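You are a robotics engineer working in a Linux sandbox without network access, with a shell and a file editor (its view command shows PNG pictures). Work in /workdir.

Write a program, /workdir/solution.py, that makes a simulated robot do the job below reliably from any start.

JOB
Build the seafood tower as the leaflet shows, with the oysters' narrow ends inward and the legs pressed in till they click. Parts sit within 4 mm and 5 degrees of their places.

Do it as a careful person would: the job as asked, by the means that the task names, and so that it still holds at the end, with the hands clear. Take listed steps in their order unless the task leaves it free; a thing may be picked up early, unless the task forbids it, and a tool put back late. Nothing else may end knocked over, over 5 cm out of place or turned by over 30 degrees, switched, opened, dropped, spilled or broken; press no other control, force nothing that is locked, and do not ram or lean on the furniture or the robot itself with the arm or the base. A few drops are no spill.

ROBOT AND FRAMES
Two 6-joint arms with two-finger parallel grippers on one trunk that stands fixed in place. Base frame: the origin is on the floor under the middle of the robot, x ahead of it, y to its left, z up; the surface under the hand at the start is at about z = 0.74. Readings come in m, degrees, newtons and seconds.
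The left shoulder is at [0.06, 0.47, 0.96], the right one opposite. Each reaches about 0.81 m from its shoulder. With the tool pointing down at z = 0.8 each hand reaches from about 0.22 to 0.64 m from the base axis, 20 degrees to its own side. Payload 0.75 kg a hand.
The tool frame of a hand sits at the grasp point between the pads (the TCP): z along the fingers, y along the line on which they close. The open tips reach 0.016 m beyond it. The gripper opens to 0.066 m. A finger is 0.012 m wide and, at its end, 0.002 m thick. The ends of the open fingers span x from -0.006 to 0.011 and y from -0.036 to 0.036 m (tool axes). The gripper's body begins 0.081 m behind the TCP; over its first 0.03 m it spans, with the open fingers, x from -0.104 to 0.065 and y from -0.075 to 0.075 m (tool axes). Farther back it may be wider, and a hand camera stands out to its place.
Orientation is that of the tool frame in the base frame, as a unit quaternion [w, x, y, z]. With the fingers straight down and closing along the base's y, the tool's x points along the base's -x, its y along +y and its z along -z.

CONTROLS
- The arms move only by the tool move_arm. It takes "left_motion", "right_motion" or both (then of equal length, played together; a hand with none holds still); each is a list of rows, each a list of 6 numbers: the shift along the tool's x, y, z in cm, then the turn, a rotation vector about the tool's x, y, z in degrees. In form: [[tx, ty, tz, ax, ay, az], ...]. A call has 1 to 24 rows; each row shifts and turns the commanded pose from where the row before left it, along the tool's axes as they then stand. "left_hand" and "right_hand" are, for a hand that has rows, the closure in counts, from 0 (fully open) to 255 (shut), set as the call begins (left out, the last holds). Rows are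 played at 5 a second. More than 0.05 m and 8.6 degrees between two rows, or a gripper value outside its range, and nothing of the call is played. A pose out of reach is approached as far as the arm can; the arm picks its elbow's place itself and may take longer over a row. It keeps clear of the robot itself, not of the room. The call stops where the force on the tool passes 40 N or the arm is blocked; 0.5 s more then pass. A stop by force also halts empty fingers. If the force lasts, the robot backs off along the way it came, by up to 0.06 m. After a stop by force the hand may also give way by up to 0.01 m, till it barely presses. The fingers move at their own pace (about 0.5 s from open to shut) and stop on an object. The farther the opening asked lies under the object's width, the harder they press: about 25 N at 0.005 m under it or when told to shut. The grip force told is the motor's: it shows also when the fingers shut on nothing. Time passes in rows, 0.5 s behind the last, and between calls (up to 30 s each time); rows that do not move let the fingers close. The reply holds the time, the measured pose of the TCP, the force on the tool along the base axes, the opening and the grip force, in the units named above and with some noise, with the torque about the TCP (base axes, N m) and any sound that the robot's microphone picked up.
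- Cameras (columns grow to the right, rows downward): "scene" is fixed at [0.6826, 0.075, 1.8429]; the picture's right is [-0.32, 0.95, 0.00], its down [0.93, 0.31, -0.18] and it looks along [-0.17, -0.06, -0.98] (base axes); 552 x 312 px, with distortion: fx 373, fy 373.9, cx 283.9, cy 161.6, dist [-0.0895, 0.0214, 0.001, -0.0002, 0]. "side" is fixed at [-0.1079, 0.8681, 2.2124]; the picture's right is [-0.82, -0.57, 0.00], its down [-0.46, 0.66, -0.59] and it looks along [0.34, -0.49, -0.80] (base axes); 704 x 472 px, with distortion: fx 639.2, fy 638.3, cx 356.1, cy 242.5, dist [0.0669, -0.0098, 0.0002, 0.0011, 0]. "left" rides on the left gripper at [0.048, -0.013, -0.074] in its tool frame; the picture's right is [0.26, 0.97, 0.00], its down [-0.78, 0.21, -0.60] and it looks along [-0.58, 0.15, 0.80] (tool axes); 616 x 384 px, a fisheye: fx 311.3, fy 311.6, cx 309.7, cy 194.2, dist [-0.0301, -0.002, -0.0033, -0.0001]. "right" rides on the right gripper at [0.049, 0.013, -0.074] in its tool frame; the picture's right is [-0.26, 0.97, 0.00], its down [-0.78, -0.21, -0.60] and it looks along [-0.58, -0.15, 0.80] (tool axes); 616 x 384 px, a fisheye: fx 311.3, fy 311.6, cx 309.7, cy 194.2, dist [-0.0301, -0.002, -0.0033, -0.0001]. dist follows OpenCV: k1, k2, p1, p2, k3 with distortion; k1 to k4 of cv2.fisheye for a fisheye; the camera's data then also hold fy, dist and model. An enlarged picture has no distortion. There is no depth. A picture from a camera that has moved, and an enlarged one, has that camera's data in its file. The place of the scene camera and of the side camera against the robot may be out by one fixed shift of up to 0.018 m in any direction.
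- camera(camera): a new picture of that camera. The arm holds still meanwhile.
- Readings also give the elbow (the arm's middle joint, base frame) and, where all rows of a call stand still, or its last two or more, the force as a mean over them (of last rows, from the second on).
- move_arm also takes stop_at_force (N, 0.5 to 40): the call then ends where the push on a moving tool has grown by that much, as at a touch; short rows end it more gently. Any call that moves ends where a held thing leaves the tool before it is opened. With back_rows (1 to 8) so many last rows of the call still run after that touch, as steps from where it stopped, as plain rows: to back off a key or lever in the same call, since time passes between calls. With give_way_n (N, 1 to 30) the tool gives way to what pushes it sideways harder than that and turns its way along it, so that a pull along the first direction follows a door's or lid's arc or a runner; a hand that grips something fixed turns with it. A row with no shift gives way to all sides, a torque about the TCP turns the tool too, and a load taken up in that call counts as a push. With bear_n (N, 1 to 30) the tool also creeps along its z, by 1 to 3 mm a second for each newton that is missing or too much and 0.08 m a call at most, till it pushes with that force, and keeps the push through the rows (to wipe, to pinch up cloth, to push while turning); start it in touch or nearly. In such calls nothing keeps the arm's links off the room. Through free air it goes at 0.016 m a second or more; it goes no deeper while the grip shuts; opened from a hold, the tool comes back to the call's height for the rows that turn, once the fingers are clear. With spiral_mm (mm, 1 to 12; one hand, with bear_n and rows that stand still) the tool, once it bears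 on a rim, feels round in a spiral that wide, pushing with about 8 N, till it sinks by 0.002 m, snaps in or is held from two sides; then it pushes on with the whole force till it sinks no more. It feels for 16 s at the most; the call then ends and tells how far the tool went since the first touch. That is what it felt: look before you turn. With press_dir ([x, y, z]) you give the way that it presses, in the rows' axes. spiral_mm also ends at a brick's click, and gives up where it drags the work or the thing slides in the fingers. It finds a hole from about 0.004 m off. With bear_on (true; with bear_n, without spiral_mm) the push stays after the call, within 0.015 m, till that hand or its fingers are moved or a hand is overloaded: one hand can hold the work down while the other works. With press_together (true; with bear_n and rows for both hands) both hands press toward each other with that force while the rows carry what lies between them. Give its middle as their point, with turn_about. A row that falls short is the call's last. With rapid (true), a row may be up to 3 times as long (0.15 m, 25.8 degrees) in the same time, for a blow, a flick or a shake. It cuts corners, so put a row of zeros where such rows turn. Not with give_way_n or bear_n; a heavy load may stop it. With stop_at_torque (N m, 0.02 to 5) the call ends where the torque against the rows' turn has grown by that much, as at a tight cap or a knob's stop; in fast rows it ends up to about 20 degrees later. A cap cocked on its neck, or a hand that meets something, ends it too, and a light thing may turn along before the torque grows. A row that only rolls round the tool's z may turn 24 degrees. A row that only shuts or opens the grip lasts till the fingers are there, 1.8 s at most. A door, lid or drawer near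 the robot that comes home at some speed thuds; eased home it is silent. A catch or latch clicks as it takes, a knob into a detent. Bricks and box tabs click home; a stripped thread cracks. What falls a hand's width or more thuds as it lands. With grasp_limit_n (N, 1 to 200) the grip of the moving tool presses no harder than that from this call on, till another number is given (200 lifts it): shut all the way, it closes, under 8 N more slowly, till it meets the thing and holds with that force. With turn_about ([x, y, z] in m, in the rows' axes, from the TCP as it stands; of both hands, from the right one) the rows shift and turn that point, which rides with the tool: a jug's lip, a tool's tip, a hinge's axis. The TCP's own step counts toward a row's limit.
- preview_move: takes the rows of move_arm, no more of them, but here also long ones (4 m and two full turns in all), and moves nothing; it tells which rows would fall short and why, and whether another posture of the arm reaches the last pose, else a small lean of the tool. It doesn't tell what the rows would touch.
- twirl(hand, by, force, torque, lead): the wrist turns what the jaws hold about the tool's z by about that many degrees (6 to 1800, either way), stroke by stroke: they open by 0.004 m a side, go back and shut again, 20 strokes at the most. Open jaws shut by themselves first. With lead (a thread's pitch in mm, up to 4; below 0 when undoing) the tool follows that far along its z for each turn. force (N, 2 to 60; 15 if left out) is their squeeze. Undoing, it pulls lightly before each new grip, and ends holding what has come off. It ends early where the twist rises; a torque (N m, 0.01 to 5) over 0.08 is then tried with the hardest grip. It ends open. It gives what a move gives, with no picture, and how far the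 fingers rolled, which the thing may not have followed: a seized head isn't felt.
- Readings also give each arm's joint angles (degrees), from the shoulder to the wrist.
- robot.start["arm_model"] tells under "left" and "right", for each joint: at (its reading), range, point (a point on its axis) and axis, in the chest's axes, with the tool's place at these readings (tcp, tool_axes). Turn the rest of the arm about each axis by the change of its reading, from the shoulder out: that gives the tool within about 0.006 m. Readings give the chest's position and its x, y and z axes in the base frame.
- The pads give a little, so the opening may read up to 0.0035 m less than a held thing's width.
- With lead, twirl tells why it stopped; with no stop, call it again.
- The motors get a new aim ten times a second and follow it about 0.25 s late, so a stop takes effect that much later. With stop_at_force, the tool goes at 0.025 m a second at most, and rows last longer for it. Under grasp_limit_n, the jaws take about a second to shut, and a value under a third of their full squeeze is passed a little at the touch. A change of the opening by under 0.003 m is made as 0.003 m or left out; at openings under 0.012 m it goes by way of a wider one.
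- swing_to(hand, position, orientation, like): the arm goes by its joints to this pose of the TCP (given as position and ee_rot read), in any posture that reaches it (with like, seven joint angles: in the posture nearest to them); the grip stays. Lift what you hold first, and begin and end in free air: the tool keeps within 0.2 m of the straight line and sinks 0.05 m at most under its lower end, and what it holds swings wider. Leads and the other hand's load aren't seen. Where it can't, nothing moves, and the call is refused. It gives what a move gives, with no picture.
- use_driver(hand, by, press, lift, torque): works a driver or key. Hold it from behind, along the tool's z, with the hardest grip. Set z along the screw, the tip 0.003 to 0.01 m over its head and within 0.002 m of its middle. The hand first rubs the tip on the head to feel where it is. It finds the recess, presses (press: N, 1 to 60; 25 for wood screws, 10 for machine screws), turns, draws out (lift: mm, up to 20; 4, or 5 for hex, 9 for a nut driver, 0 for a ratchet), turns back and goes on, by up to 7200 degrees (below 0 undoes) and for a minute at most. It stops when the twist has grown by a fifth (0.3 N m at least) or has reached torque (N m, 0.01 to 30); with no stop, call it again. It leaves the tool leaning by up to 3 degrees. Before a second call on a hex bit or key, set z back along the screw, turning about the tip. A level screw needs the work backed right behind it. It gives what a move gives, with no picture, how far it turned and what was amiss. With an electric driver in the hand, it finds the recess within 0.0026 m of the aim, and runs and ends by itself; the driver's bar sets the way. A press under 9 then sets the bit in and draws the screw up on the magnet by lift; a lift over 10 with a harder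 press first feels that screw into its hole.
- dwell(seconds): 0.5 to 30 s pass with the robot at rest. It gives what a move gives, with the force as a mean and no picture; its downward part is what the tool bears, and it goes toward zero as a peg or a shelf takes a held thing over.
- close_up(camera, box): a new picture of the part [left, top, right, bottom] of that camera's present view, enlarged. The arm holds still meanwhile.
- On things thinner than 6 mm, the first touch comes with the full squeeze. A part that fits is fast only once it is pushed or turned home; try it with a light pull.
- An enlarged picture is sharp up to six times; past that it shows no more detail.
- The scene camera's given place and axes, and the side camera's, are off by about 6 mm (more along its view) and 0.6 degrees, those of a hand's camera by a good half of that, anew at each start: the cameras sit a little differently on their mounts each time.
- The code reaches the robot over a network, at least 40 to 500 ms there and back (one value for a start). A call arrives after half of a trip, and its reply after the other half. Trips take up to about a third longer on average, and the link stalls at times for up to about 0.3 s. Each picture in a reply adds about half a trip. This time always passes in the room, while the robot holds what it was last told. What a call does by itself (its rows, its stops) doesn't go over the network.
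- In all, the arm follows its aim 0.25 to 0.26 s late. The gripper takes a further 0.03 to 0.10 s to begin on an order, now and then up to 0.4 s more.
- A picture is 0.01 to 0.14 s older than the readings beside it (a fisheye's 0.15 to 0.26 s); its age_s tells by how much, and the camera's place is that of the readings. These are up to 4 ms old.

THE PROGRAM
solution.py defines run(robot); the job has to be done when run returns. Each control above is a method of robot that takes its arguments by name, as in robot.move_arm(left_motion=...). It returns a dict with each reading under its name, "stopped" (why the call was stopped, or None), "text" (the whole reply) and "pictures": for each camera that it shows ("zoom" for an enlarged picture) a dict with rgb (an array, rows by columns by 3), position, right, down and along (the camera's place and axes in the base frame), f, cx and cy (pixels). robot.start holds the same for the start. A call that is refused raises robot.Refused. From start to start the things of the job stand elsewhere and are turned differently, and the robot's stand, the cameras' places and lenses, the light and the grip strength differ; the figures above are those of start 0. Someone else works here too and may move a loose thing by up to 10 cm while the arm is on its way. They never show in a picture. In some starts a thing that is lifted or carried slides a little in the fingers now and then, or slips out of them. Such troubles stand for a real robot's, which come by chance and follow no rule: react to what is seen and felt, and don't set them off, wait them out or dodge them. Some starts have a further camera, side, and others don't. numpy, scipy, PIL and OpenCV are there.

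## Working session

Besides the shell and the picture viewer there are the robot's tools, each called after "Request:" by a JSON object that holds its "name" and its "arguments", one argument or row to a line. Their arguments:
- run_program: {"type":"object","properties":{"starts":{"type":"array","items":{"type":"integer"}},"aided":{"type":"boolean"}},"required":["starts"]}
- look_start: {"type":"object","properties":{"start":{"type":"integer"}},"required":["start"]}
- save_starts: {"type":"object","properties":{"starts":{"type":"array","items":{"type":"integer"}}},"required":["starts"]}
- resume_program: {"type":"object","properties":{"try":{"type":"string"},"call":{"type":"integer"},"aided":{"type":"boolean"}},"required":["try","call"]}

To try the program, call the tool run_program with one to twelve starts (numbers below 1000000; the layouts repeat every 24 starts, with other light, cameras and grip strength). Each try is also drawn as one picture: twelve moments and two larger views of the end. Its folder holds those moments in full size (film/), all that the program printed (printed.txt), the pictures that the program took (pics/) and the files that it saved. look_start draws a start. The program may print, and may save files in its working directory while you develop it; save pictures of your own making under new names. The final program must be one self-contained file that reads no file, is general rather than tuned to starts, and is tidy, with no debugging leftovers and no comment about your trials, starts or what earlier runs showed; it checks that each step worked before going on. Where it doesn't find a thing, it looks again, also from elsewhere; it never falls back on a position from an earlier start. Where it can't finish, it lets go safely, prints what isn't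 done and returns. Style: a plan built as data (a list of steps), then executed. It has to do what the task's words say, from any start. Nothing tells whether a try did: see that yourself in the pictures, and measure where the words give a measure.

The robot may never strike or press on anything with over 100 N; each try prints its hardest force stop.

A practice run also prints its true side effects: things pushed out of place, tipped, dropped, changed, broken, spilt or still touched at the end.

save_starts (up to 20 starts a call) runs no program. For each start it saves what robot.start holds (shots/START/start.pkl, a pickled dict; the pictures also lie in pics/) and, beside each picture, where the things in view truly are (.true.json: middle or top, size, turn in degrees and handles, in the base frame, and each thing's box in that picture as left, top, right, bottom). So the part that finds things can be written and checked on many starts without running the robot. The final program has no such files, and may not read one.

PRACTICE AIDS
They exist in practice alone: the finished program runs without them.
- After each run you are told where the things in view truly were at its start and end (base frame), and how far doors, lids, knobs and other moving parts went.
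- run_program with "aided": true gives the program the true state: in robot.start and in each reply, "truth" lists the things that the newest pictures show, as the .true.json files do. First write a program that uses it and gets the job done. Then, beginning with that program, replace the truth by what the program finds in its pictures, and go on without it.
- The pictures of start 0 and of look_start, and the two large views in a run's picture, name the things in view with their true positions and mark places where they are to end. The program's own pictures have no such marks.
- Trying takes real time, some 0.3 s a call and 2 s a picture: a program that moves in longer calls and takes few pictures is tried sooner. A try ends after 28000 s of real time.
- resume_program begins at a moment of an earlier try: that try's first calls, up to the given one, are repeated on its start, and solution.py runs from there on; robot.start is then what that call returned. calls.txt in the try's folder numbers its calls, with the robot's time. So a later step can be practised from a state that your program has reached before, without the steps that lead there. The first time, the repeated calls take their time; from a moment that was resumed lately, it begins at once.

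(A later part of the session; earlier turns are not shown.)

```bash
cd /workdir/dev/src; cat p1_core.py p3_models.py
```

```text
"""Builds the seafood tower of the leaflet with two soft-jointed arms and their hand cameras."""
import copy
from functools import cache, cached_property

import cv2
import numpy as np
from scipy.interpolate import CubicSpline
from scipy.optimize import least_squares
from scipy.spatial.transform import Rotation

MM = 0.001
DEG = np.pi / 180
HANDS = ("left", "right")
UP = np.array([0.0, 0.0, 1.0])


class Trouble(Exception):
    """A step went wrong in a way that looking again may mend."""


class Missing(Trouble):
    """A part was looked for all over the table in vain."""


class Cramped(Trouble):
    """A move came too near the robot's own body."""


# ---------------------------------------------------------------- geometry

def spin(vector):
    return cv2.Rodrigues(np.asarray(vector, float))[0]


def turn_of(rotation):
    return Rotation.from_matrix(rotation).as_rotvec()


def rot_x(angle):
    return spin([angle, 0, 0])


def rot_y(angle):
    return spin([0, angle, 0])


def rot_z(angle):
    return spin([0, 0, angle])


def pose(position=(0, 0, 0), rotation=np.eye(3)):
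    matrix = np.eye(4)
    matrix[:3, :3], matrix[:3, 3] = rotation, position
    return matrix


def flat(x, y, z, yaw=0.0):
    return pose((x, y, z), rot_z(yaw))


def inverse(frame):
    return pose(-frame[:3, :3].T @ frame[:3, 3], frame[:3, :3].T)


def carry(frame, points):
    return np.asarray(points) @ frame[:3, :3].T + frame[:3, 3]


def shifted(frame, shift):
    return pose(frame[:3, 3] + shift, frame[:3, :3])


def raised(frame, height):
    return shifted(frame, height * UP)


def yaw_of(frame):
    return np.arctan2(frame[1, 0] - frame[0, 1], frame[0, 0] + frame[1, 1])


def tilt_of(frame):
    return np.arccos(np.clip(frame[2, 2], -1, 1))


def turn_between(a, b):
    return np.arccos(np.clip(((a[..., :3, :3] * b[..., :3, :3]).sum((-1, -2)) - 1) / 2, -1, 1))


def levelled(frame):
    return flat(*frame[:3, 3], yaw_of(frame))


def apart(a, b):
    return np.linalg.norm(a[:2, 3] - b[:2, 3])


def wrap(angle, period=2 * np.pi):
    return (angle + period / 2) % period - period / 2


def unit(vectors):
    return vectors / (np.linalg.norm(vectors, axis=-1, keepdims=True) + 1e-12)


def downward(heading, pitch=0.0, roll=0.0):
    """Fingers down, then tipped by pitch toward the heading and by roll across it."""
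    return rot_z(heading) @ rot_x(roll) @ rot_y(-pitch) @ np.diag([-1.0, 1.0, -1.0])


# ---------------------------------------------------------------- kinematics

UPPER_ARM, FOREARM, HAND_LENGTH = np.hypot(0.3, 0.06), 0.3, 0.1997
ELBOW_OFFSET = np.arctan2(0.06, 0.3)
SHOULDER = {"left": np.array([0.06, 0.47, 0.96]), "right": np.array([0.06, -0.47, 0.96])}
SIDE = {"left": 1, "right": -1}
JOINT_LOW = np.array([-170, -100, 24, -170, 10, -170]) * DEG
JOINT_HIGH = np.array([170, 70, 152, 170, 124, 170]) * DEG
LONGEST_REACH = 0.599


def forward(hand, joints):
    """Tool pose for joint angles (both arms counted in the right arm's senses)."""
    waist = rot_z(joints[0])
    elbow = SHOULDER[hand] + waist @ rot_y(joints[1] + ELBOW_OFFSET)[:, 2] * UPPER_ARM
    forearm = waist @ rot_y(joints[1] + joints[2])
    tool = forearm @ rot_z(joints[3]) @ rot_y(joints[4]) @ rot_z(joints[5])
    return pose(elbow + forearm[:, 2] * FOREARM + tool[:, 2] * HAND_LENGTH, tool)


def wrist_of(tools):
    return tools[..., :3, 3] - tools[..., :3, 2] * HAND_LENGTH


def joints_for(hand, tools):
    """Joint angles for one or many tool poses; beyond reach the elbow comes out straight."""
    wrist = wrist_of(tools) - SHOULDER[hand]
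    cosine = ((wrist ** 2).sum(-1) - UPPER_ARM ** 2 - FOREARM ** 2) / (2 * UPPER_ARM * FOREARM)
    bend = np.arccos(np.clip(cosine, -1, 1))
    waist = np.arctan2(wrist[..., 1], wrist[..., 0])
    lean = (np.arctan2(np.hypot(wrist[..., 0], wrist[..., 1]), wrist[..., 2])
            - np.arctan2(FOREARM * np.sin(bend), UPPER_ARM + FOREARM * np.cos(bend)))
    cw, sw, cf, sf = np.cos(waist), np.sin(waist), np.cos(lean + bend), np.sin(lean + bend)
    back = np.stack([np.stack([cw * cf, sw * cf, -sf], -1), np.stack([-sw, cw, 0 * cw], -1),
                     np.stack([cw * sf, sw * sf, cf], -1)], -2)
    m = back @ tools[..., :3, :3]
    return np.stack([waist, lean - ELBOW_OFFSET, bend + ELBOW_OFFSET, np.arctan2(m[..., 1, 2], m[..., 0, 2]),
                     np.arccos(np.clip(m[..., 2, 2], -1, 1)), np.arctan2(m[..., 2, 1], -m[..., 2, 0])], -1)


def bearing(hand, point):
    return np.arctan2(point[1] - SHOULDER[hand][1], point[0] - SHOULDER[hand][0])


def eased(count):
    """Parts of a way after each step, for so many steps at full speed and a gentle start and end."""
    speeds = np.minimum(np.minimum(np.arange(count + 2) + 1, np.arange(count + 2)[::-1] + 1), 3)
    return np.cumsum(speeds) / speeds.sum()


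def glide(start, end, step):
    """Poses from start to end; the wrist goes straight and the turn is about the vertical."""
    change = end[:3, :3] @ start[:3, :3].T
    swing = yaw_of(change)
    tip = turn_of(rot_z(-swing) @ change)
    length = max(np.linalg.norm(end[:3, 3] - start[:3, 3]), np.linalg.norm(wrist_of(end) - wrist_of(start)))
    length += abs(swing) * HAND_LENGTH * np.hypot(*start[:2, 2])
    poses = []
    for share in eased(int(np.hypot(length / step, np.hypot(swing, np.linalg.norm(tip)) / (7 * DEG))) + 1):
        rotation = rot_z(swing * share) @ spin(tip * share) @ start[:3, :3]
        wrist = wrist_of(start) * (1 - share) + wrist_of(end) * share
        poses.append(pose(wrist + rotation[:, 2] * HAND_LENGTH, rotation))
    return poses


# ---------------------------------------------------------------- the parts (sizes in mm, origin under the middle)

THIRDS = np.arange(3) * 120 * DEG
SIXTHS = (np.arange(6) * 60 + 30) * DEG
ROUND = np.arange(24) * 15 * DEG


def upright(x, y, low, high, count, yaw=0.0):
    return np.c_[np.full(count, x), np.full(count, y), np.linspace(low, high, count)] @ rot_z(yaw).T * MM


def solid(low, high, length, width=None, taper=0.0, x=0.0, yaw=0.0):
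    """Corners of an upright prism on an egg curve."""
    count = 12 if length < 50 else 36
    return np.vstack([oval(x, 0, z, length, width, taper, yaw, count) for z in (low, high)])


class Kind:
    """What a part looks like and how it is taken.

    face: its flat edges, by which it is searched for; sides: further edges; solids: the room it takes;
    period: the turn after which it looks the same (0: round); grain: the size of its details;
    sure: the share of matched outline that tells it from other things; holds: the ways to take it (heading
    of the hand, grip point, width, cost); force: of the grip; depth: how far it slides into or over its mate."""

    def __init__(self, name, face, sides, solids, period, grain, sure=0.7, holds=(), force=0, depth=0):
        self.name, self.face, self.outline, self.solids = name, face, face + sides, solids
        self.period, self.grain, self.depth = period * DEG, grain * MM, depth * MM
        self.sure, self.holds, self.force = sure, holds, force
        self.turns = np.arange(0, 359, period) * DEG if period else ROUND
        self.radius = max(np.linalg.norm(body[:, :2], axis=1).max() for body in solids)
        self.proper, self.forms = self, [self]


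class Upset(Kind):
    """A part as it lies after a fall: proper is the kind that it is, and up the way that its top faces.
    A glossy shell has no clear edge, so its colour is searched for too."""

    def __init__(self, proper, how, up, face, sides, body, holds):
        super().__init__(f"{proper.name} {how}", face, sides, [body], 360, 1, holds=holds, force=proper.force)
        self.proper, self.up = proper, np.array(up)
        if face[0].edge == "gloss":
            self.face = face + [Ring("slate", 0.6 * face[0].points[::2] + 0.4 * body.mean(0))]
        proper.forms.append(self)


def cup(length, width, taper, depth):
    """Points on a shell that lies with its rim down."""
    return np.vstack([oval(0, 0, depth * part, length * size, width * size, taper)
                      for part, size in ((0.05, 1), (0.28, 0.95), (0.5, 0.87), (0.78, 0.72), (1, 0.55))])


def holds(grip, width, headings=range(0, 180, 15), cost=0):
    return [(heading + flip, np.array(grip) * MM, width * MM, cost) for heading in headings for flip in (0, 180)]


def curl(side):
    """The flat edge and the body of a prawn that curls to this side."""
    spine = CubicSpline(range(6), [(17.1, -5, 7.5), (12.5, 5.3, 8.1), (1, 9.3, 7.8), (-12.7, 7.7, 6.8),
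                                   (-20.7, 0, 5), (-14.6, -11.6, 3.1)])(np.linspace(0, 5, 24)) * MM
    body = Tube("prawn", spine * [1, side, 0] + 8.5 * MM * UP, spine[:, 2])
    one, other = body.seen_from(9 * UP)[0].reshape(2, -1, 3)
    return [Ring("prawn", np.vstack([one, other[::-1]]), (0, 0))], [body]


PLATTER = Kind(
    "platter",
    [Ring("bed", oval(95, 0, 20, 38.3, 24.4, yaw=yaw, count=24)) for yaw in SIXTHS]
    + [Ring("bed", oval(-112, 0, 20, 22.5, yaw=yaw, count=20)) for yaw in THIRDS]
    + [Ring("bed", oval(0, 0, 20, 27.9, count=24))],
    [Ring("steel", oval(0, 0, 30.3, 150, count=120), (-9, 0.3))]
    + [Ring("brass", oval(103, 0, 40, 9.7, yaw=yaw, count=16), (-9, 0)) for yaw in THIRDS]
    + [Tube("brass", upright(103, 0, 27, 37, 4, yaw), 9.5 * MM) for yaw in THIRDS],
    [solid(0, 30, 150), solid(0, 20, 141)] + [solid(20, 40, 10, x=103, yaw=yaw) for yaw in THIRDS], period=120, grain=4)
DISH = Kind(
    "small dish",
    [Ring("bed", oval(51, 0, 10.5, 30.5, 23.6, yaw=yaw, count=24)) for yaw in THIRDS]
    + [Ring("bed", oval(-51, 0, 10.5, 28.5, 15.6, yaw=yaw, count=24)) for yaw in THIRDS],
    [Ring("steel", oval(0, 0, 20.8, 90.1, count=72), (-9, 0.3))]
    + [Ring("brass", oval(103, 0, 18.6, 10.6, yaw=yaw, count=16), (-9, 0.1)) for yaw in THIRDS],
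    [solid(0, 11, 90), solid(11, 66, 10.5)] + [solid(11, 19, 11, x=103, yaw=yaw) for yaw in THIRDS],
    period=120, grain=3, holds=holds((0, 0, 60), 20), force=200, depth=14)
LEG = Kind(
    "leg", [Ring("brass", oval(0, 0, 127, 7.25, count=48), (-9, 0.03))],
    [Tube("rod", upright(0, 0, 25, 120, 20), 7 * MM), Tube("brass", upright(0, 0, 132, 137, 3), 3.6 * MM)],
    [solid(0, 142, 7)], period=0, grain=1.5, holds=holds((0, 0, 72), 14), force=200, depth=20)
LEG_SHOULDER = 127 * MM * UP
LEG_FOOT = [Ring("rod", oval(0, 0, 1.2, 4.9, count=24), (0.05, 9)), Ring("rod", oval(0, 0, 20, 7, count=24), (0.02, 9)),
            Tube("rod", upright(0, 0, 1.5, 5, 3), 4.9 * MM), Tube("rod", upright(0, 0, 21, 70, 20), 7 * MM)]
POT = Kind(
    "sauce pot", [Ring("sauce", oval(0, 0, 27, 22.3), (-9, 0))],
    [Ring("steel", oval(0, 0, 34, 25.2), (-9, 0)), Ring("sauce", oval(0, 0, 34, 21.8), (0.3, 9))],
    [solid(0, 34, 25)], period=0, grain=3, sure=0.8, holds=holds((0, 0, 28), 50), force=15)
LEMON = Kind(
    "lemon half", [Ring("peel", oval(0, 0, 23, 22.9, count=48), (-9, 0.25))],
    [Ring("pith", oval(0, 0, 23, 21.3), within=0.16)],
    [solid(0, 23, 23)], period=0, grain=2, sure=0.85, holds=holds((0, 0, 27), 46), force=5)
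OYSTER = Kind(
    "oyster",
    [Ring("meat", oval(-0.2, 0, 19.5, 25.9, 15.1, 0.356), (-0.8, 9)),
     Ring("mantle", oval(0, 0, 18.1, 30.1, 18.1, 0.331), (-9, 0.5)),
     Ring("light", oval(0, 0, 22, 37.5, 21.8, 0.366), (-9, 0.25))], [],
    [solid(0, 22, 38, 22.5, 0.36)], period=360, grain=1.5, holds=holds((7, 0, 25), 45, [0]), force=10)
MUSSEL = Kind(
    "mussel", [Ring("mussel", oval(-0.4, 0, 15.7, 19.2, 9.1, 0.353, count=60), (-0.8, 9))], [],
    [solid(0, 18, 27.5, 13, 0.4)], period=360, grain=1.5, sure=0.88, force=8,
    holds=holds((5, 0, 19), 27, [0]) + holds((4, 0, 19), 36, [-20, 20], 90) + holds((0, 0, 20), 55, [75, 90, 105], 120)
    + holds((2, 0, 20), 48, [-55, -38, 38, 55], 200))
PRAWN = Kind(
    "prawn", *curl(1), [solid(0, 16, 27, 18)], period=360, grain=1.5, sure=0.75, force=5,
    holds=holds((0, 1.5, 17.5), 32, [3]) + holds((0, 0, 17.5), 52, [90], 60))

OYSTER_CUP, MUSSEL_CUP = cup(38, 22.5, 0.36, 22), cup(27.4, 13.2, 0.38, 18)
TIPPED_CUP = carry(pose((0, 9 * MM, 13 * MM), rot_x(90 * DEG)), cup(26.8, 12.5, 0, 18))
PRAWN_OVER = Upset(PRAWN, "upside down", -UP, *curl(-1), PRAWN.solids[0],
                   holds((0, -1.5, 17), 32, [-3]) + holds((0, 0, 17), 52, [90], 60))
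OYSTER_OVER = Upset(OYSTER, "upside down", -UP, [Hull("crust", OYSTER_CUP)], [], OYSTER_CUP, holds((7, 0, 17), 45, [0]))
MUSSEL_OVER = Upset(MUSSEL, "upside down", -UP, [Hull("gloss", MUSSEL_CUP)], [], MUSSEL_CUP,
                    holds((5, 0, 17), 26, [0]) + holds((0, 0, 17), 53, [90], 90))
MUSSEL_TIPPED = Upset(MUSSEL, "on its side", (0, 1, 0.1), [Hull("gloss", TIPPED_CUP)], [], TIPPED_CUP,
                      holds((0, 6, 19), 53, [90]))
MUSSEL_LEANING = Upset(MUSSEL, "leaning", UP, [Ring("mussel", oval(0, 0, 15, 19, 5.6, 0.35, count=48))], [],
                       solid(0, 22, 27.5, 15, 0.3), holds((5, 0, 18), 33, [0]) + holds((0, 0, 20), 53, [90], 90))
```

```bash
cd /workdir/dev/src; cat p4_arm.py p5_room.py
```

```text
# ---------------------------------------------------------------- arms

OPENING = 0.066
TOUCH = 5
GIVE_PER_TORQUE = np.array([0.25, 0.25, 0.25, 0.5, 0.5, 0.5]) * DEG
FINGER = np.array([(-3.5, -0.5, 17), (9.5, -0.5, 17), (-3.5, 2.5, 17), (9.5, 2.5, 17),
                   (-24, -0.5, -52), (30, -0.5, -52), (-24, 25, -52), (30, 25, -52)]) * MM


def friction_lags(angles):
    """How far friction keeps each joint's reading off its command, while it turns down and while it turns up.
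    The shoulder's grows with the weight that it bears."""
    lever = UPPER_ARM * np.sin(angles[1] + ELBOW_OFFSET) + 0.6 * FOREARM * np.sin(angles[1] + angles[2])
    return np.array([[0.23, 3.9 * lever - 0.25, 0.35, 0.15, 0.2, 0.27],
                     [-0.23, 1.3 * lever - 0.85, -0.35, -0.15, -0.1, -0.27]]) * DEG


def fingers(gap, corners=FINGER):
    return [(corners + [0, gap / 2, 0]) * [1, side, 1] for side in (1, -1)]


def finger_outline(gap):
    edges = [((3.9, 0, 15.8), (-0.4, 0, 15.8), (0, 0, 1), 6), ((-2.1, 0, 13.8), (-8, 0, -24.2), (-1, 0, 0), 14),
             ((9.1, 0.8, 13.7), (15.65, 10.25, -14.2), (0.7, 0.7, 0), 14)]
    return [Line("dark", *(np.array([start, end]) * MM + [0, gap / 2, 0]) * [1, side, 1],
                 np.multiply(out, [1, side, 1]), count) for start, end, out, count in edges for side in (1, -1)]


class Arm:
    """One arm, moved in true poses: it undoes the errors of its readings and its joints' friction."""

    def __init__(self, robot, hand):
        self.robot, self.hand = robot, hand
        self.offsets, self.shift = np.zeros(6), np.zeros(3)
        self.sounds = ""
        self.hear(robot.start)
        self.command = self.angles - friction_lags(self.angles).mean(0)
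        self.balance = white_balance(robot.start["pictures"][hand]["rgb"])
        self.told_mount = inverse(self.reading) @ View(robot.start["pictures"][hand], self.balance).frame
        self.mount = self.told_mount
        self.parked = False

    def hear(self, reply):
        w, x, y, z = reply[f"{self.hand}_ee_rot"]
        self.reading = pose(reply[f"{self.hand}_position"], Rotation.from_quat([x, y, z, w]).as_matrix())
        self.gap, self.force = reply[f"{self.hand}_finger_gap"], np.array(reply[f"{self.hand}_force"])
        self.sounds += str(reply.get("heard", ""))

    @property
    def angles(self):
        return joints_for(self.hand, self.reading)

    @property
    def frame(self):
        return self.tool_at(self.angles)

    def tool_at(self, angles):
        return shifted(forward(self.hand, angles + self.offsets), self.shift)

    def joints(self, tools):
        tools = np.array(tools)
        tools[..., :3, 3] -= self.shift
        return joints_for(self.hand, tools) - self.offsets

    def reaches(self, tools):
        joints = self.joints(tools)
        return ((joints > JOINT_LOW) & (joints < JOINT_HIGH)).all(-1)

    def within_reach(self, tool):
        """The pose, drawn level toward the shoulder if it lies too far out."""
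        wrist = wrist_of(tool) - self.shift - SHOULDER[self.hand]
        excess = np.hypot(*wrist[:2]) - np.sqrt(max(LONGEST_REACH ** 2 - wrist[2] ** 2, 0.01))
        return shifted(tool, -max(excess, 0) * unit(wrist * [1, 1, 0]))

    def within_limits(self, tool):
        """The pose, also tipped as far as the joints need."""
        return self.tool_at(np.clip(self.joints(self.within_reach(tool)), JOINT_LOW + DEG, JOINT_HIGH - DEG))

    def route(self, *tools, start=None, step=0.04):
        """Poses from where the hand is through the given ones: straight, or by the joints if the wrist can't."""
        poses = [self.frame if start is None else start]
        for tool in tools:
            way = glide(poses[-1], tool, step)
            joints = self.joints(poses[-1:] + way)
            wrist = joints[1:-1, 3:]
            if (wrist < JOINT_LOW[3:]).any() or (wrist > JOINT_HIGH[3:]).any() or np.abs(np.diff(joints, axis=0)).max() > 2:
                change = joints[-1] - joints[0]
                count = int(np.hypot(np.linalg.norm(change[:3]) * 0.5 / step, np.linalg.norm(change[3:]) / (7 * DEG))) + 1
                way = [self.tool_at(joints[0] + share * change) for share in eased(count)]
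            poses += way
        return poses[1:]

    def slopes(self, angles):
        """How the grasp point moves with each joint."""
        tips = [self.tool_at(angles + 1e-5 * axis)[:3, 3] for axis in np.eye(7, 6)]
        return (np.array(tips[:6]) - tips[6]).T / 1e-5

    def send(self, rows, gap=None, **options):
        """Plays rows. Tells whether the robot's own body was in the way."""
        if gap is not None:
            options[f"{self.hand}_hand"] = int(np.clip(round(255 * (1 - gap / OPENING)), 0, 255))
        reply = self.robot.move_arm(**{f"{self.hand}_motion": np.array(rows, float).tolist()}, **options)
        self.hear(reply)
        self.parked = False
        if reply["stopped"]:
            self.command = self.angles
            raise Trouble(f"the {self.hand} arm {reply['stopped']}")
        return "meet the robot's body" in reply["text"]

    def rows_to(self, command):
        step = inverse(forward(self.hand, self.command)) @ forward(self.hand, command)
        parts = int(max(np.linalg.norm(step[:3, 3]) / 0.049, np.linalg.norm(turn_of(step[:3, :3])) / 0.148)) + 1
        turn, self.command = turn_of(step[:3, :3]) / parts, command
        return [np.r_[spin(-turn * i) @ step[:3, 3] / parts * 100, turn / DEG] for i in range(parts)]

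    def follow(self, aims, trust=1.0, push=0.0):
        """Goes through joint angles. Each joint's command leads by its friction, and by its share of a push
        straight down. Without a push the lead is taken back at the end, or the arm would creep on.
        Trust is the part of the miss at the end that is made up for in the next move, unless it bears on something."""
        now, rows = self.angles, []
        load = GIVE_PER_TORQUE * (self.slopes(now).T @ (-push * UP))
        for aim in aims:
            down, up = friction_lags(aim)
            neutral = aim + load - (down + up) / 2
            rows += self.rows_to(neutral - (up - down) / 2 * np.tanh((aim - now) / (0.015 * DEG)))
            now = aim
        rows += [np.zeros(6)] if push else [np.zeros(6)] * 3 + self.rows_to(neutral)
        if any(self.send(chunk) for chunk in np.array_split(rows, (len(rows) + 23) // 24)):
            self.command = self.angles - friction_lags(self.angles).mean(0)
            if np.linalg.norm((self.frame - self.tool_at(now))[:3, 3]) > 4 * MM:
                raise Cramped(f"the {self.hand} arm would meet the robot's body")
        elif self.force[2] < TOUCH:
            self.command = self.command + trust * (self.angles - now)

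    def go(self, *tools, step=0.04, trust=1.0):
        self.follow(self.joints(self.route(*map(self.within_reach, tools), step=step)), trust)

    def creep(self, tool):
        """A short step. Every move lands a little off by chance, so only half of its miss is trusted."""
        self.go(tool, trust=0.5)
        return self.frame[:3, 3] - tool[:3, 3]

    def settle(self, tool, within, tries, weights=(1, 1, 1)):
        """Creeps to a pose till the readings agree with it or the hand bears on something."""
        for _ in range(tries):
            miss = np.linalg.norm(self.creep(tool) * weights)
            if not within < miss < 12 * MM or self.force[2] > TOUCH:
                break
        return miss  # dev

    def grip(self, gap, force=200):
        self.send(np.zeros((1, 6)), gap, grasp_limit_n=force)

    def clasp(self, force=200):
        """Shuts the fingers and waits till they stand still."""
        self.grip(0, force)
        for _ in range(3):
            before = self.gap
            self.send(np.zeros((1, 6)))
            if before - self.gap < 0.6 * MM:
                break

    def look(self):
        """A picture of the hand's camera, at its true place and without the fingers."""
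        reply = self.robot.camera(camera=self.hand)
        self.sounds += str(reply.get("heard", ""))
        view = View(reply["pictures"][self.hand], self.balance)
        self.reading = view.frame @ inverse(self.told_mount)
        view.frame = self.frame @ self.mount
        view.number = self.robot.pictures  # dev
        return view.without([carry(self.frame, finger) for finger in fingers(self.gap)])

    def find_fingers(self, views):
        """Learns where the camera sits on the hand, from pictures of the open fingers."""
        views = [view.seen_at(self.told_mount) for view in views]
        for view in views:
            view.clear = np.ones_like(view.clear)
        fit = Fit(views, finger_outline(self.gap), np.eye(4), (4, 4, 4, 0.05, 0.05, 0.05), 9 * MM)
        note("fingers", self.hand, fit.frame[:3, 3] / MM, fit.share)  # dev
        if fit.good(0.35):
            self.mount = inverse(fit.frame) @ self.told_mount
        return fit.good(0.35)

    def calibrate(self, sightings, target):
        """Learns the readings' errors from (reading, pose of the target in the camera's frame) pairs."""
        marks = oval(0, 0, 20, 100, count=4)
        likely = np.r_[np.array([2, 0.7, 0.7, 4, 4, 4]) * DEG, np.array([20, 20, 6]) * MM, [0.3 * DEG] * 3]
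        joints = [joints_for(self.hand, reading) for reading, _ in sightings]

        def misses(x):
            mount = pose(rotation=spin(x[9:])) @ self.mount
            gaps = [carry(shifted(forward(self.hand, angles + x[:6]), x[6:9]) @ mount @ seen, marks) - carry(target, marks)
                    for angles, (_, seen) in zip(joints, sightings)]
            return np.r_[np.ravel(gaps) / (0.7 * MM), x / likely]

        result = least_squares(misses, np.zeros(12), x_scale=likely)
        self.offsets, self.shift = result.x[:6], result.x[6:9]
        note("calibration", self.hand, self.offsets / DEG, self.shift / MM, result.x[9:] / DEG, np.abs(result.fun[:-12]).reshape(-1, 12).max(1) * .7)  # dev
        return pose(rotation=spin(result.x[9:])) @ self.mount


# ---------------------------------------------------------------- planning

TABLE = 0.74
CELL = 2 * MM
MAP_CORNER, MAP_SHAPE = np.array([-0.1, -0.95]), (950, 600)


def box_surface(low, high, spacing=14):
    lines = [np.linspace(a, b, int((b - a) / spacing) + 2) for a, b in zip(low, high)]
    points = np.stack(np.meshgrid(*lines), -1).reshape(-1, 3)
    return points[((points == low) | (points == high)).any(1)] * MM


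# The rail, the large camera, the wrist and the small camera, each with some room to spare.
HAND_BODY = np.vstack([box_surface((-25, -79, -108), (26, 79, -72), 17), box_surface((-112, -29, -143), (-56, 29, -90), 19),
                       box_surface((-38, -38, -235), (38, 38, -112), 20)]
                      + [unit(box_surface((-1, -1, -1), (1, 1, 1), 2)) * 0.016 + (0.051, y, -0.08) for y in (-0.013, 0.013)])
FINGER_SURFACE = np.array([(FINGER[a] * (1 - s) + FINGER[b] * s) * (1 - t) + (FINGER[a + 4] * (1 - s) + FINGER[b + 4] * s) * t
                           for a, b in ((0, 1), (2, 3)) for s in np.linspace(0, 1, 4)
                           for t in (0, 0.07, 0.15, 0.25, 0.37, 0.5, 0.65, 0.82, 1)]) - 1 * MM * UP


@cache
def hand_points(gap):
    return np.vstack([HAND_BODY, *fingers(gap, FINGER_SURFACE)])


def cells_of(points):
    return np.clip(((points[..., :2] - MAP_CORNER) / CELL).round().astype(np.int32), 0, np.array(MAP_SHAPE[::-1]) - 1)


def disc(radius):
    return cv2.getStructuringElement(cv2.MORPH_ELLIPSE, (2 * round(radius / CELL) + 1,) * 2)


class Room:
    """How high things stand on the table: pared down a little, as they are, with some room round them and
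    with much. The robot's trunk begins at front; the arms keep clear of it by themselves on their way."""

    def __init__(self, groups, front):
        tight = np.full(MAP_SHAPE, TABLE, np.float32)
        for bodies in groups:
            heights = np.zeros(MAP_SHAPE, np.float32)
            for body in bodies:
                cv2.fillConvexPoly(heights, cv2.convexHull(cells_of(body)), body[:, 2].max())
            tight = np.maximum(tight, heights)
        self.tight = tight
        self.maps = [cv2.erode(tight, disc(2 * MM)) - 2 * MM, tight] + [cv2.dilate(tight, disc(r * MM)) for r in (4, 12)]
        for heights in self.maps[:2]:
            cv2.rectangle(heights, *cells_of(np.array([(-1, -0.2), (front, 0.2)])).tolist(), 2, -1)

    def clearances(self, tools, points):
        """For each map and each pose, how far the pose's points stay above things."""
        tools = np.asarray(tools, np.float32)
        x, y, z = np.moveaxis(tools[..., :3, :] @ np.c_[points, np.ones(len(points))].T.astype(np.float32), -2, 0)
        column, row = (((v - np.float32(corner - CELL / 2)) / np.float32(CELL)).astype(np.int32)
                       for v, corner in zip((x, y), MAP_CORNER))
        cells = row * MAP_SHAPE[1] + column
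        return np.array([(z - heights.take(cells, mode="clip")).min(-1) for heights in self.maps])


PITCHES = np.r_[np.arange(0, 30, 5), np.arange(30, 56, 2.5)]
PICK_PLAY, RELEASE_PLAY = 15 * MM, 7 * MM
HOP_COST = 70
LEANS = [(0, 0), (0, 3), (0, -3), (0, 6), (0, -6), (3, 0), (-3, 0), (3, 3), (3, -3), (-3, 3), (-3, -3)]


@cache
def grasps_of(kind):
    """Tool poses in the frame of a part, how awkward each is, and the width that each closes on.
    A leg is only taken so that the camera sees its foot."""
    grasps, costs, widths = [], [], []
    for twist, grip, width, cost in kind.holds:
        for pitch in PITCHES if kind is LEG else np.r_[PITCHES, -PITCHES[1:13]]:
            for roll in (0, -5, 5, -10, 10) if kind.period == 2 * np.pi and not cost else (0,):
                rotation = downward(twist * DEG, pitch * DEG, roll * DEG)
                steep = max(abs(pitch) - 25, 0) * MM * (kind is OYSTER)
                rise = (abs(np.sin(roll * DEG)) * width / 3 + 0.016 * (np.cos(pitch * DEG) - 1)
                        + 0.006 * abs(np.sin(pitch * DEG)) + 0.3 * steep)
                inward = -0.6 * steep * unit(rotation[:, 2] * [1, 1, 0])
                grasps.append(pose(grip + rise * UP + inward - 3 * MM * rotation[:, 0], rotation))
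                costs.append(cost + 0.02 * pitch ** 2 + 0.3 * abs(pitch) + 12 * max(pitch - 45, 0)
                             + 0.45 * roll ** 2 + 1.5 * abs(roll))
                widths.append(width)
    return np.array(grasps), np.array(costs), np.array(widths)


def awkwardness(arm, room, tools, gap, grazing=np.inf):
    """What it costs to have the hand at these poses: infinite where it can't be. A nearly straight elbow
    is imprecise. Grazing is the cost of just touching something."""
    costs = np.full(len(tools), np.inf)
    joints = arm.joints(tools) / DEG
    spare = np.minimum(joints - JOINT_LOW / DEG, JOINT_HIGH / DEG - joints).min(1)
    able = np.flatnonzero(spare > 1.5)
    touching = room.clearances(tools[able], hand_points(round(min(gap, OPENING), 3))) < 0
    costs[able] = (np.maximum(12 - spare[able], 0) + 0.04 * np.maximum(50 - joints[able, 2], 0) ** 2
                   + np.where(touching.T, [np.inf, grazing, 25, 6], 0).sum(1))
    return costs


class Planner:
    """The cheapest way of a part to one of its goals. Where no one grasp serves at both ends, the way leads
    over resting places, at which either hand takes the part anew. Grasps like those tried before cost more."""

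    def __init__(self, arms, room, kind, goals, rests, tried=()):
        self.arms, self.room, self.kind, self.goals, self.rests = arms, room, kind, np.array(goals), np.array(rests)
        self.grasps, strain, self.widths = grasps_of(kind)
        self.strain = np.tile(strain, (len(arms), 1))
        for arm, grasp in tried:
            self.strain[arms.index(arm)] += 30 * (turn_between(self.grasps, grasp) < 9 * DEG)

    def costs_at(self, frames, play):
        """For each pose of the part, the cost of each grasp of each arm."""
        costs = np.zeros((len(frames), len(self.arms), len(self.grasps))) + self.strain / 2
        for i, frame in enumerate(frames):
            for j, arm in enumerate(self.arms):
                for width in set(self.widths):
                    some = self.widths == width
                    costs[i, j, some] += awkwardness(arm, self.room, frame @ self.grasps[some], width + play)
        return costs.reshape(len(frames), -1)

    @cached_property
    def direct(self):
        return self.costs_at(self.goals, RELEASE_PLAY).min(0)

    @cached_property
    def relayed(self):
        """The cost of going on from each grasp, and from each resting place."""
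        resting, onward = self.costs_at(self.rests, PICK_PLAY), self.direct
        for _ in range(2):
            further = HOP_COST + (resting + onward).min(1)
            onward = np.minimum(self.direct, (resting + further[:, None]).min(0))
        return onward, np.minimum(further, 20 * HOP_COST)

    def grasp_at(self, start):
        """The arm, grasp and width with which to take the part up."""
        taking = self.costs_at([start], PICK_PLAY)[0]
        costs = taking + self.direct
        if costs.min() > HOP_COST and self.kind is not LEG:
            costs = taking + self.relayed[0]
        if np.isinf(costs.min()):
            raise Trouble(f"there is no way to move the {self.kind.name}")
        hand, choice = divmod(costs.argmin(), len(self.grasps))
        note("plan", self.kind.name, self.arms[hand].hand, round(np.arcsin(self.grasps[choice][2, 0]) / DEG), round(np.arcsin(self.grasps[choice][2, 1]) / DEG), taking[costs.argmin()], costs.min())  # dev
        return self.arms[hand], self.grasps[choice], self.widths[choice]

    def stop_for(self, arm, held, final=True):
        """Where to put down a part that sits so in the hand, and whether that is a goal. The part may lean
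        a little there, unless it has a mate."""
        leans = LEANS[:1] if self.kind.depth else LEANS
        grasp = inverse(held)
        turns = np.array([pose(rotation=spin(grasp[:3, :2] @ lean * DEG)) @ grasp for lean in leans])

        def best(stops, onward):
            tools = (stops[:, None] @ turns).reshape(-1, 4, 4)
            costs = awkwardness(arm, self.room, pose(2 * MM * UP) @ tools, arm.gap + RELEASE_PLAY, 45)
            turn = turn_between(tools, arm.frame)
            costs += 3 * turn + 8 * (turn > 9 * DEG) + (onward[:, None] + 3 * np.abs(leans).sum(1)).ravel()
            return costs.min(), tools[costs.argmin()] @ held

        cost, target = best(self.goals, np.zeros(len(self.goals))) if final else (np.inf, None)
        if np.isinf(cost) or (cost > HOP_COST + 20 and not self.kind.depth):
            other_cost, other = best(self.rests, self.relayed[1] * final)
            if other_cost < cost:
                note("hop", False, other_cost, other[:3, 3])  # dev
                return other, False
        if np.isinf(cost):
            raise Trouble(f"there is nowhere to put the {self.kind.name}")
        note("hop", True, cost)  # dev
        return target, True

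    def ways_to_take(self, start):
        """Cost, arm, grasp and width of all the ways to take the part up."""
        costs = self.costs_at([start], PICK_PLAY).reshape(len(self.arms), -1)
        return [(costs[hand, i], self.arms[hand], self.grasps[i], self.widths[i]) for hand, i in np.argwhere(costs < np.inf)]

    def righting(self, ways):
        """The best of these ways to hold a part that lies wrong, and the pose in which to let go of it so that it
        topples the right way up. A small tilt and a short fall are best."""
        options = []
        for way in ways:
            strain, _, grasp, _ = way
            for pitch in np.arange(-80, 101, 5) * DEG:
                rotation = downward(0, pitch)
                up = rotation @ grasp[:3, :3].T @ unit(self.kind.up)
                under = -(carry(inverse(grasp), self.kind.solids[0]) @ rotation[2]).min()
                height = max(under + 3 * MM, 9 * MM - (hand_points(OPENING) @ rotation[2]).min())
                tilt = np.arccos(np.clip(up[2], -1, 1)) / DEG
                if tilt < 72:
                    cost = strain / 2 + 0.02 * max(tilt - 15, 0) ** 2 + 0.1 * tilt + (height - under) / MM
                    options.append((cost, way, pose([10 * MM * up[0], 0, height], rotation)))
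        least, best = np.inf, None
        for cost, way, release in sorted(options, key=lambda option: option[0]):
            if cost < least:
                tools = self.rests @ release
                costs = cost + awkwardness(way[1], self.room, tools, OPENING)
                if costs.min() < least:
                    least, best = costs.min(), (way, tools[costs.argmin()])
        if best is None:
            raise Trouble(f"there is no way to turn the {self.kind.name}")
        note("plan", "right", self.kind.name, best[0][1].hand, round(np.arcsin(best[0][2][2, 0]) / DEG), np.arctan2(-best[1][2, 0], -best[1][2, 2]) / DEG, "tilt", np.arccos(min(1, (best[1][:3, :3] @ best[0][2][:3, :3].T @ self.kind.up)[2])) / DEG, best[1][:3, 3] / MM, best[0][0], least)  # dev
        return best
```

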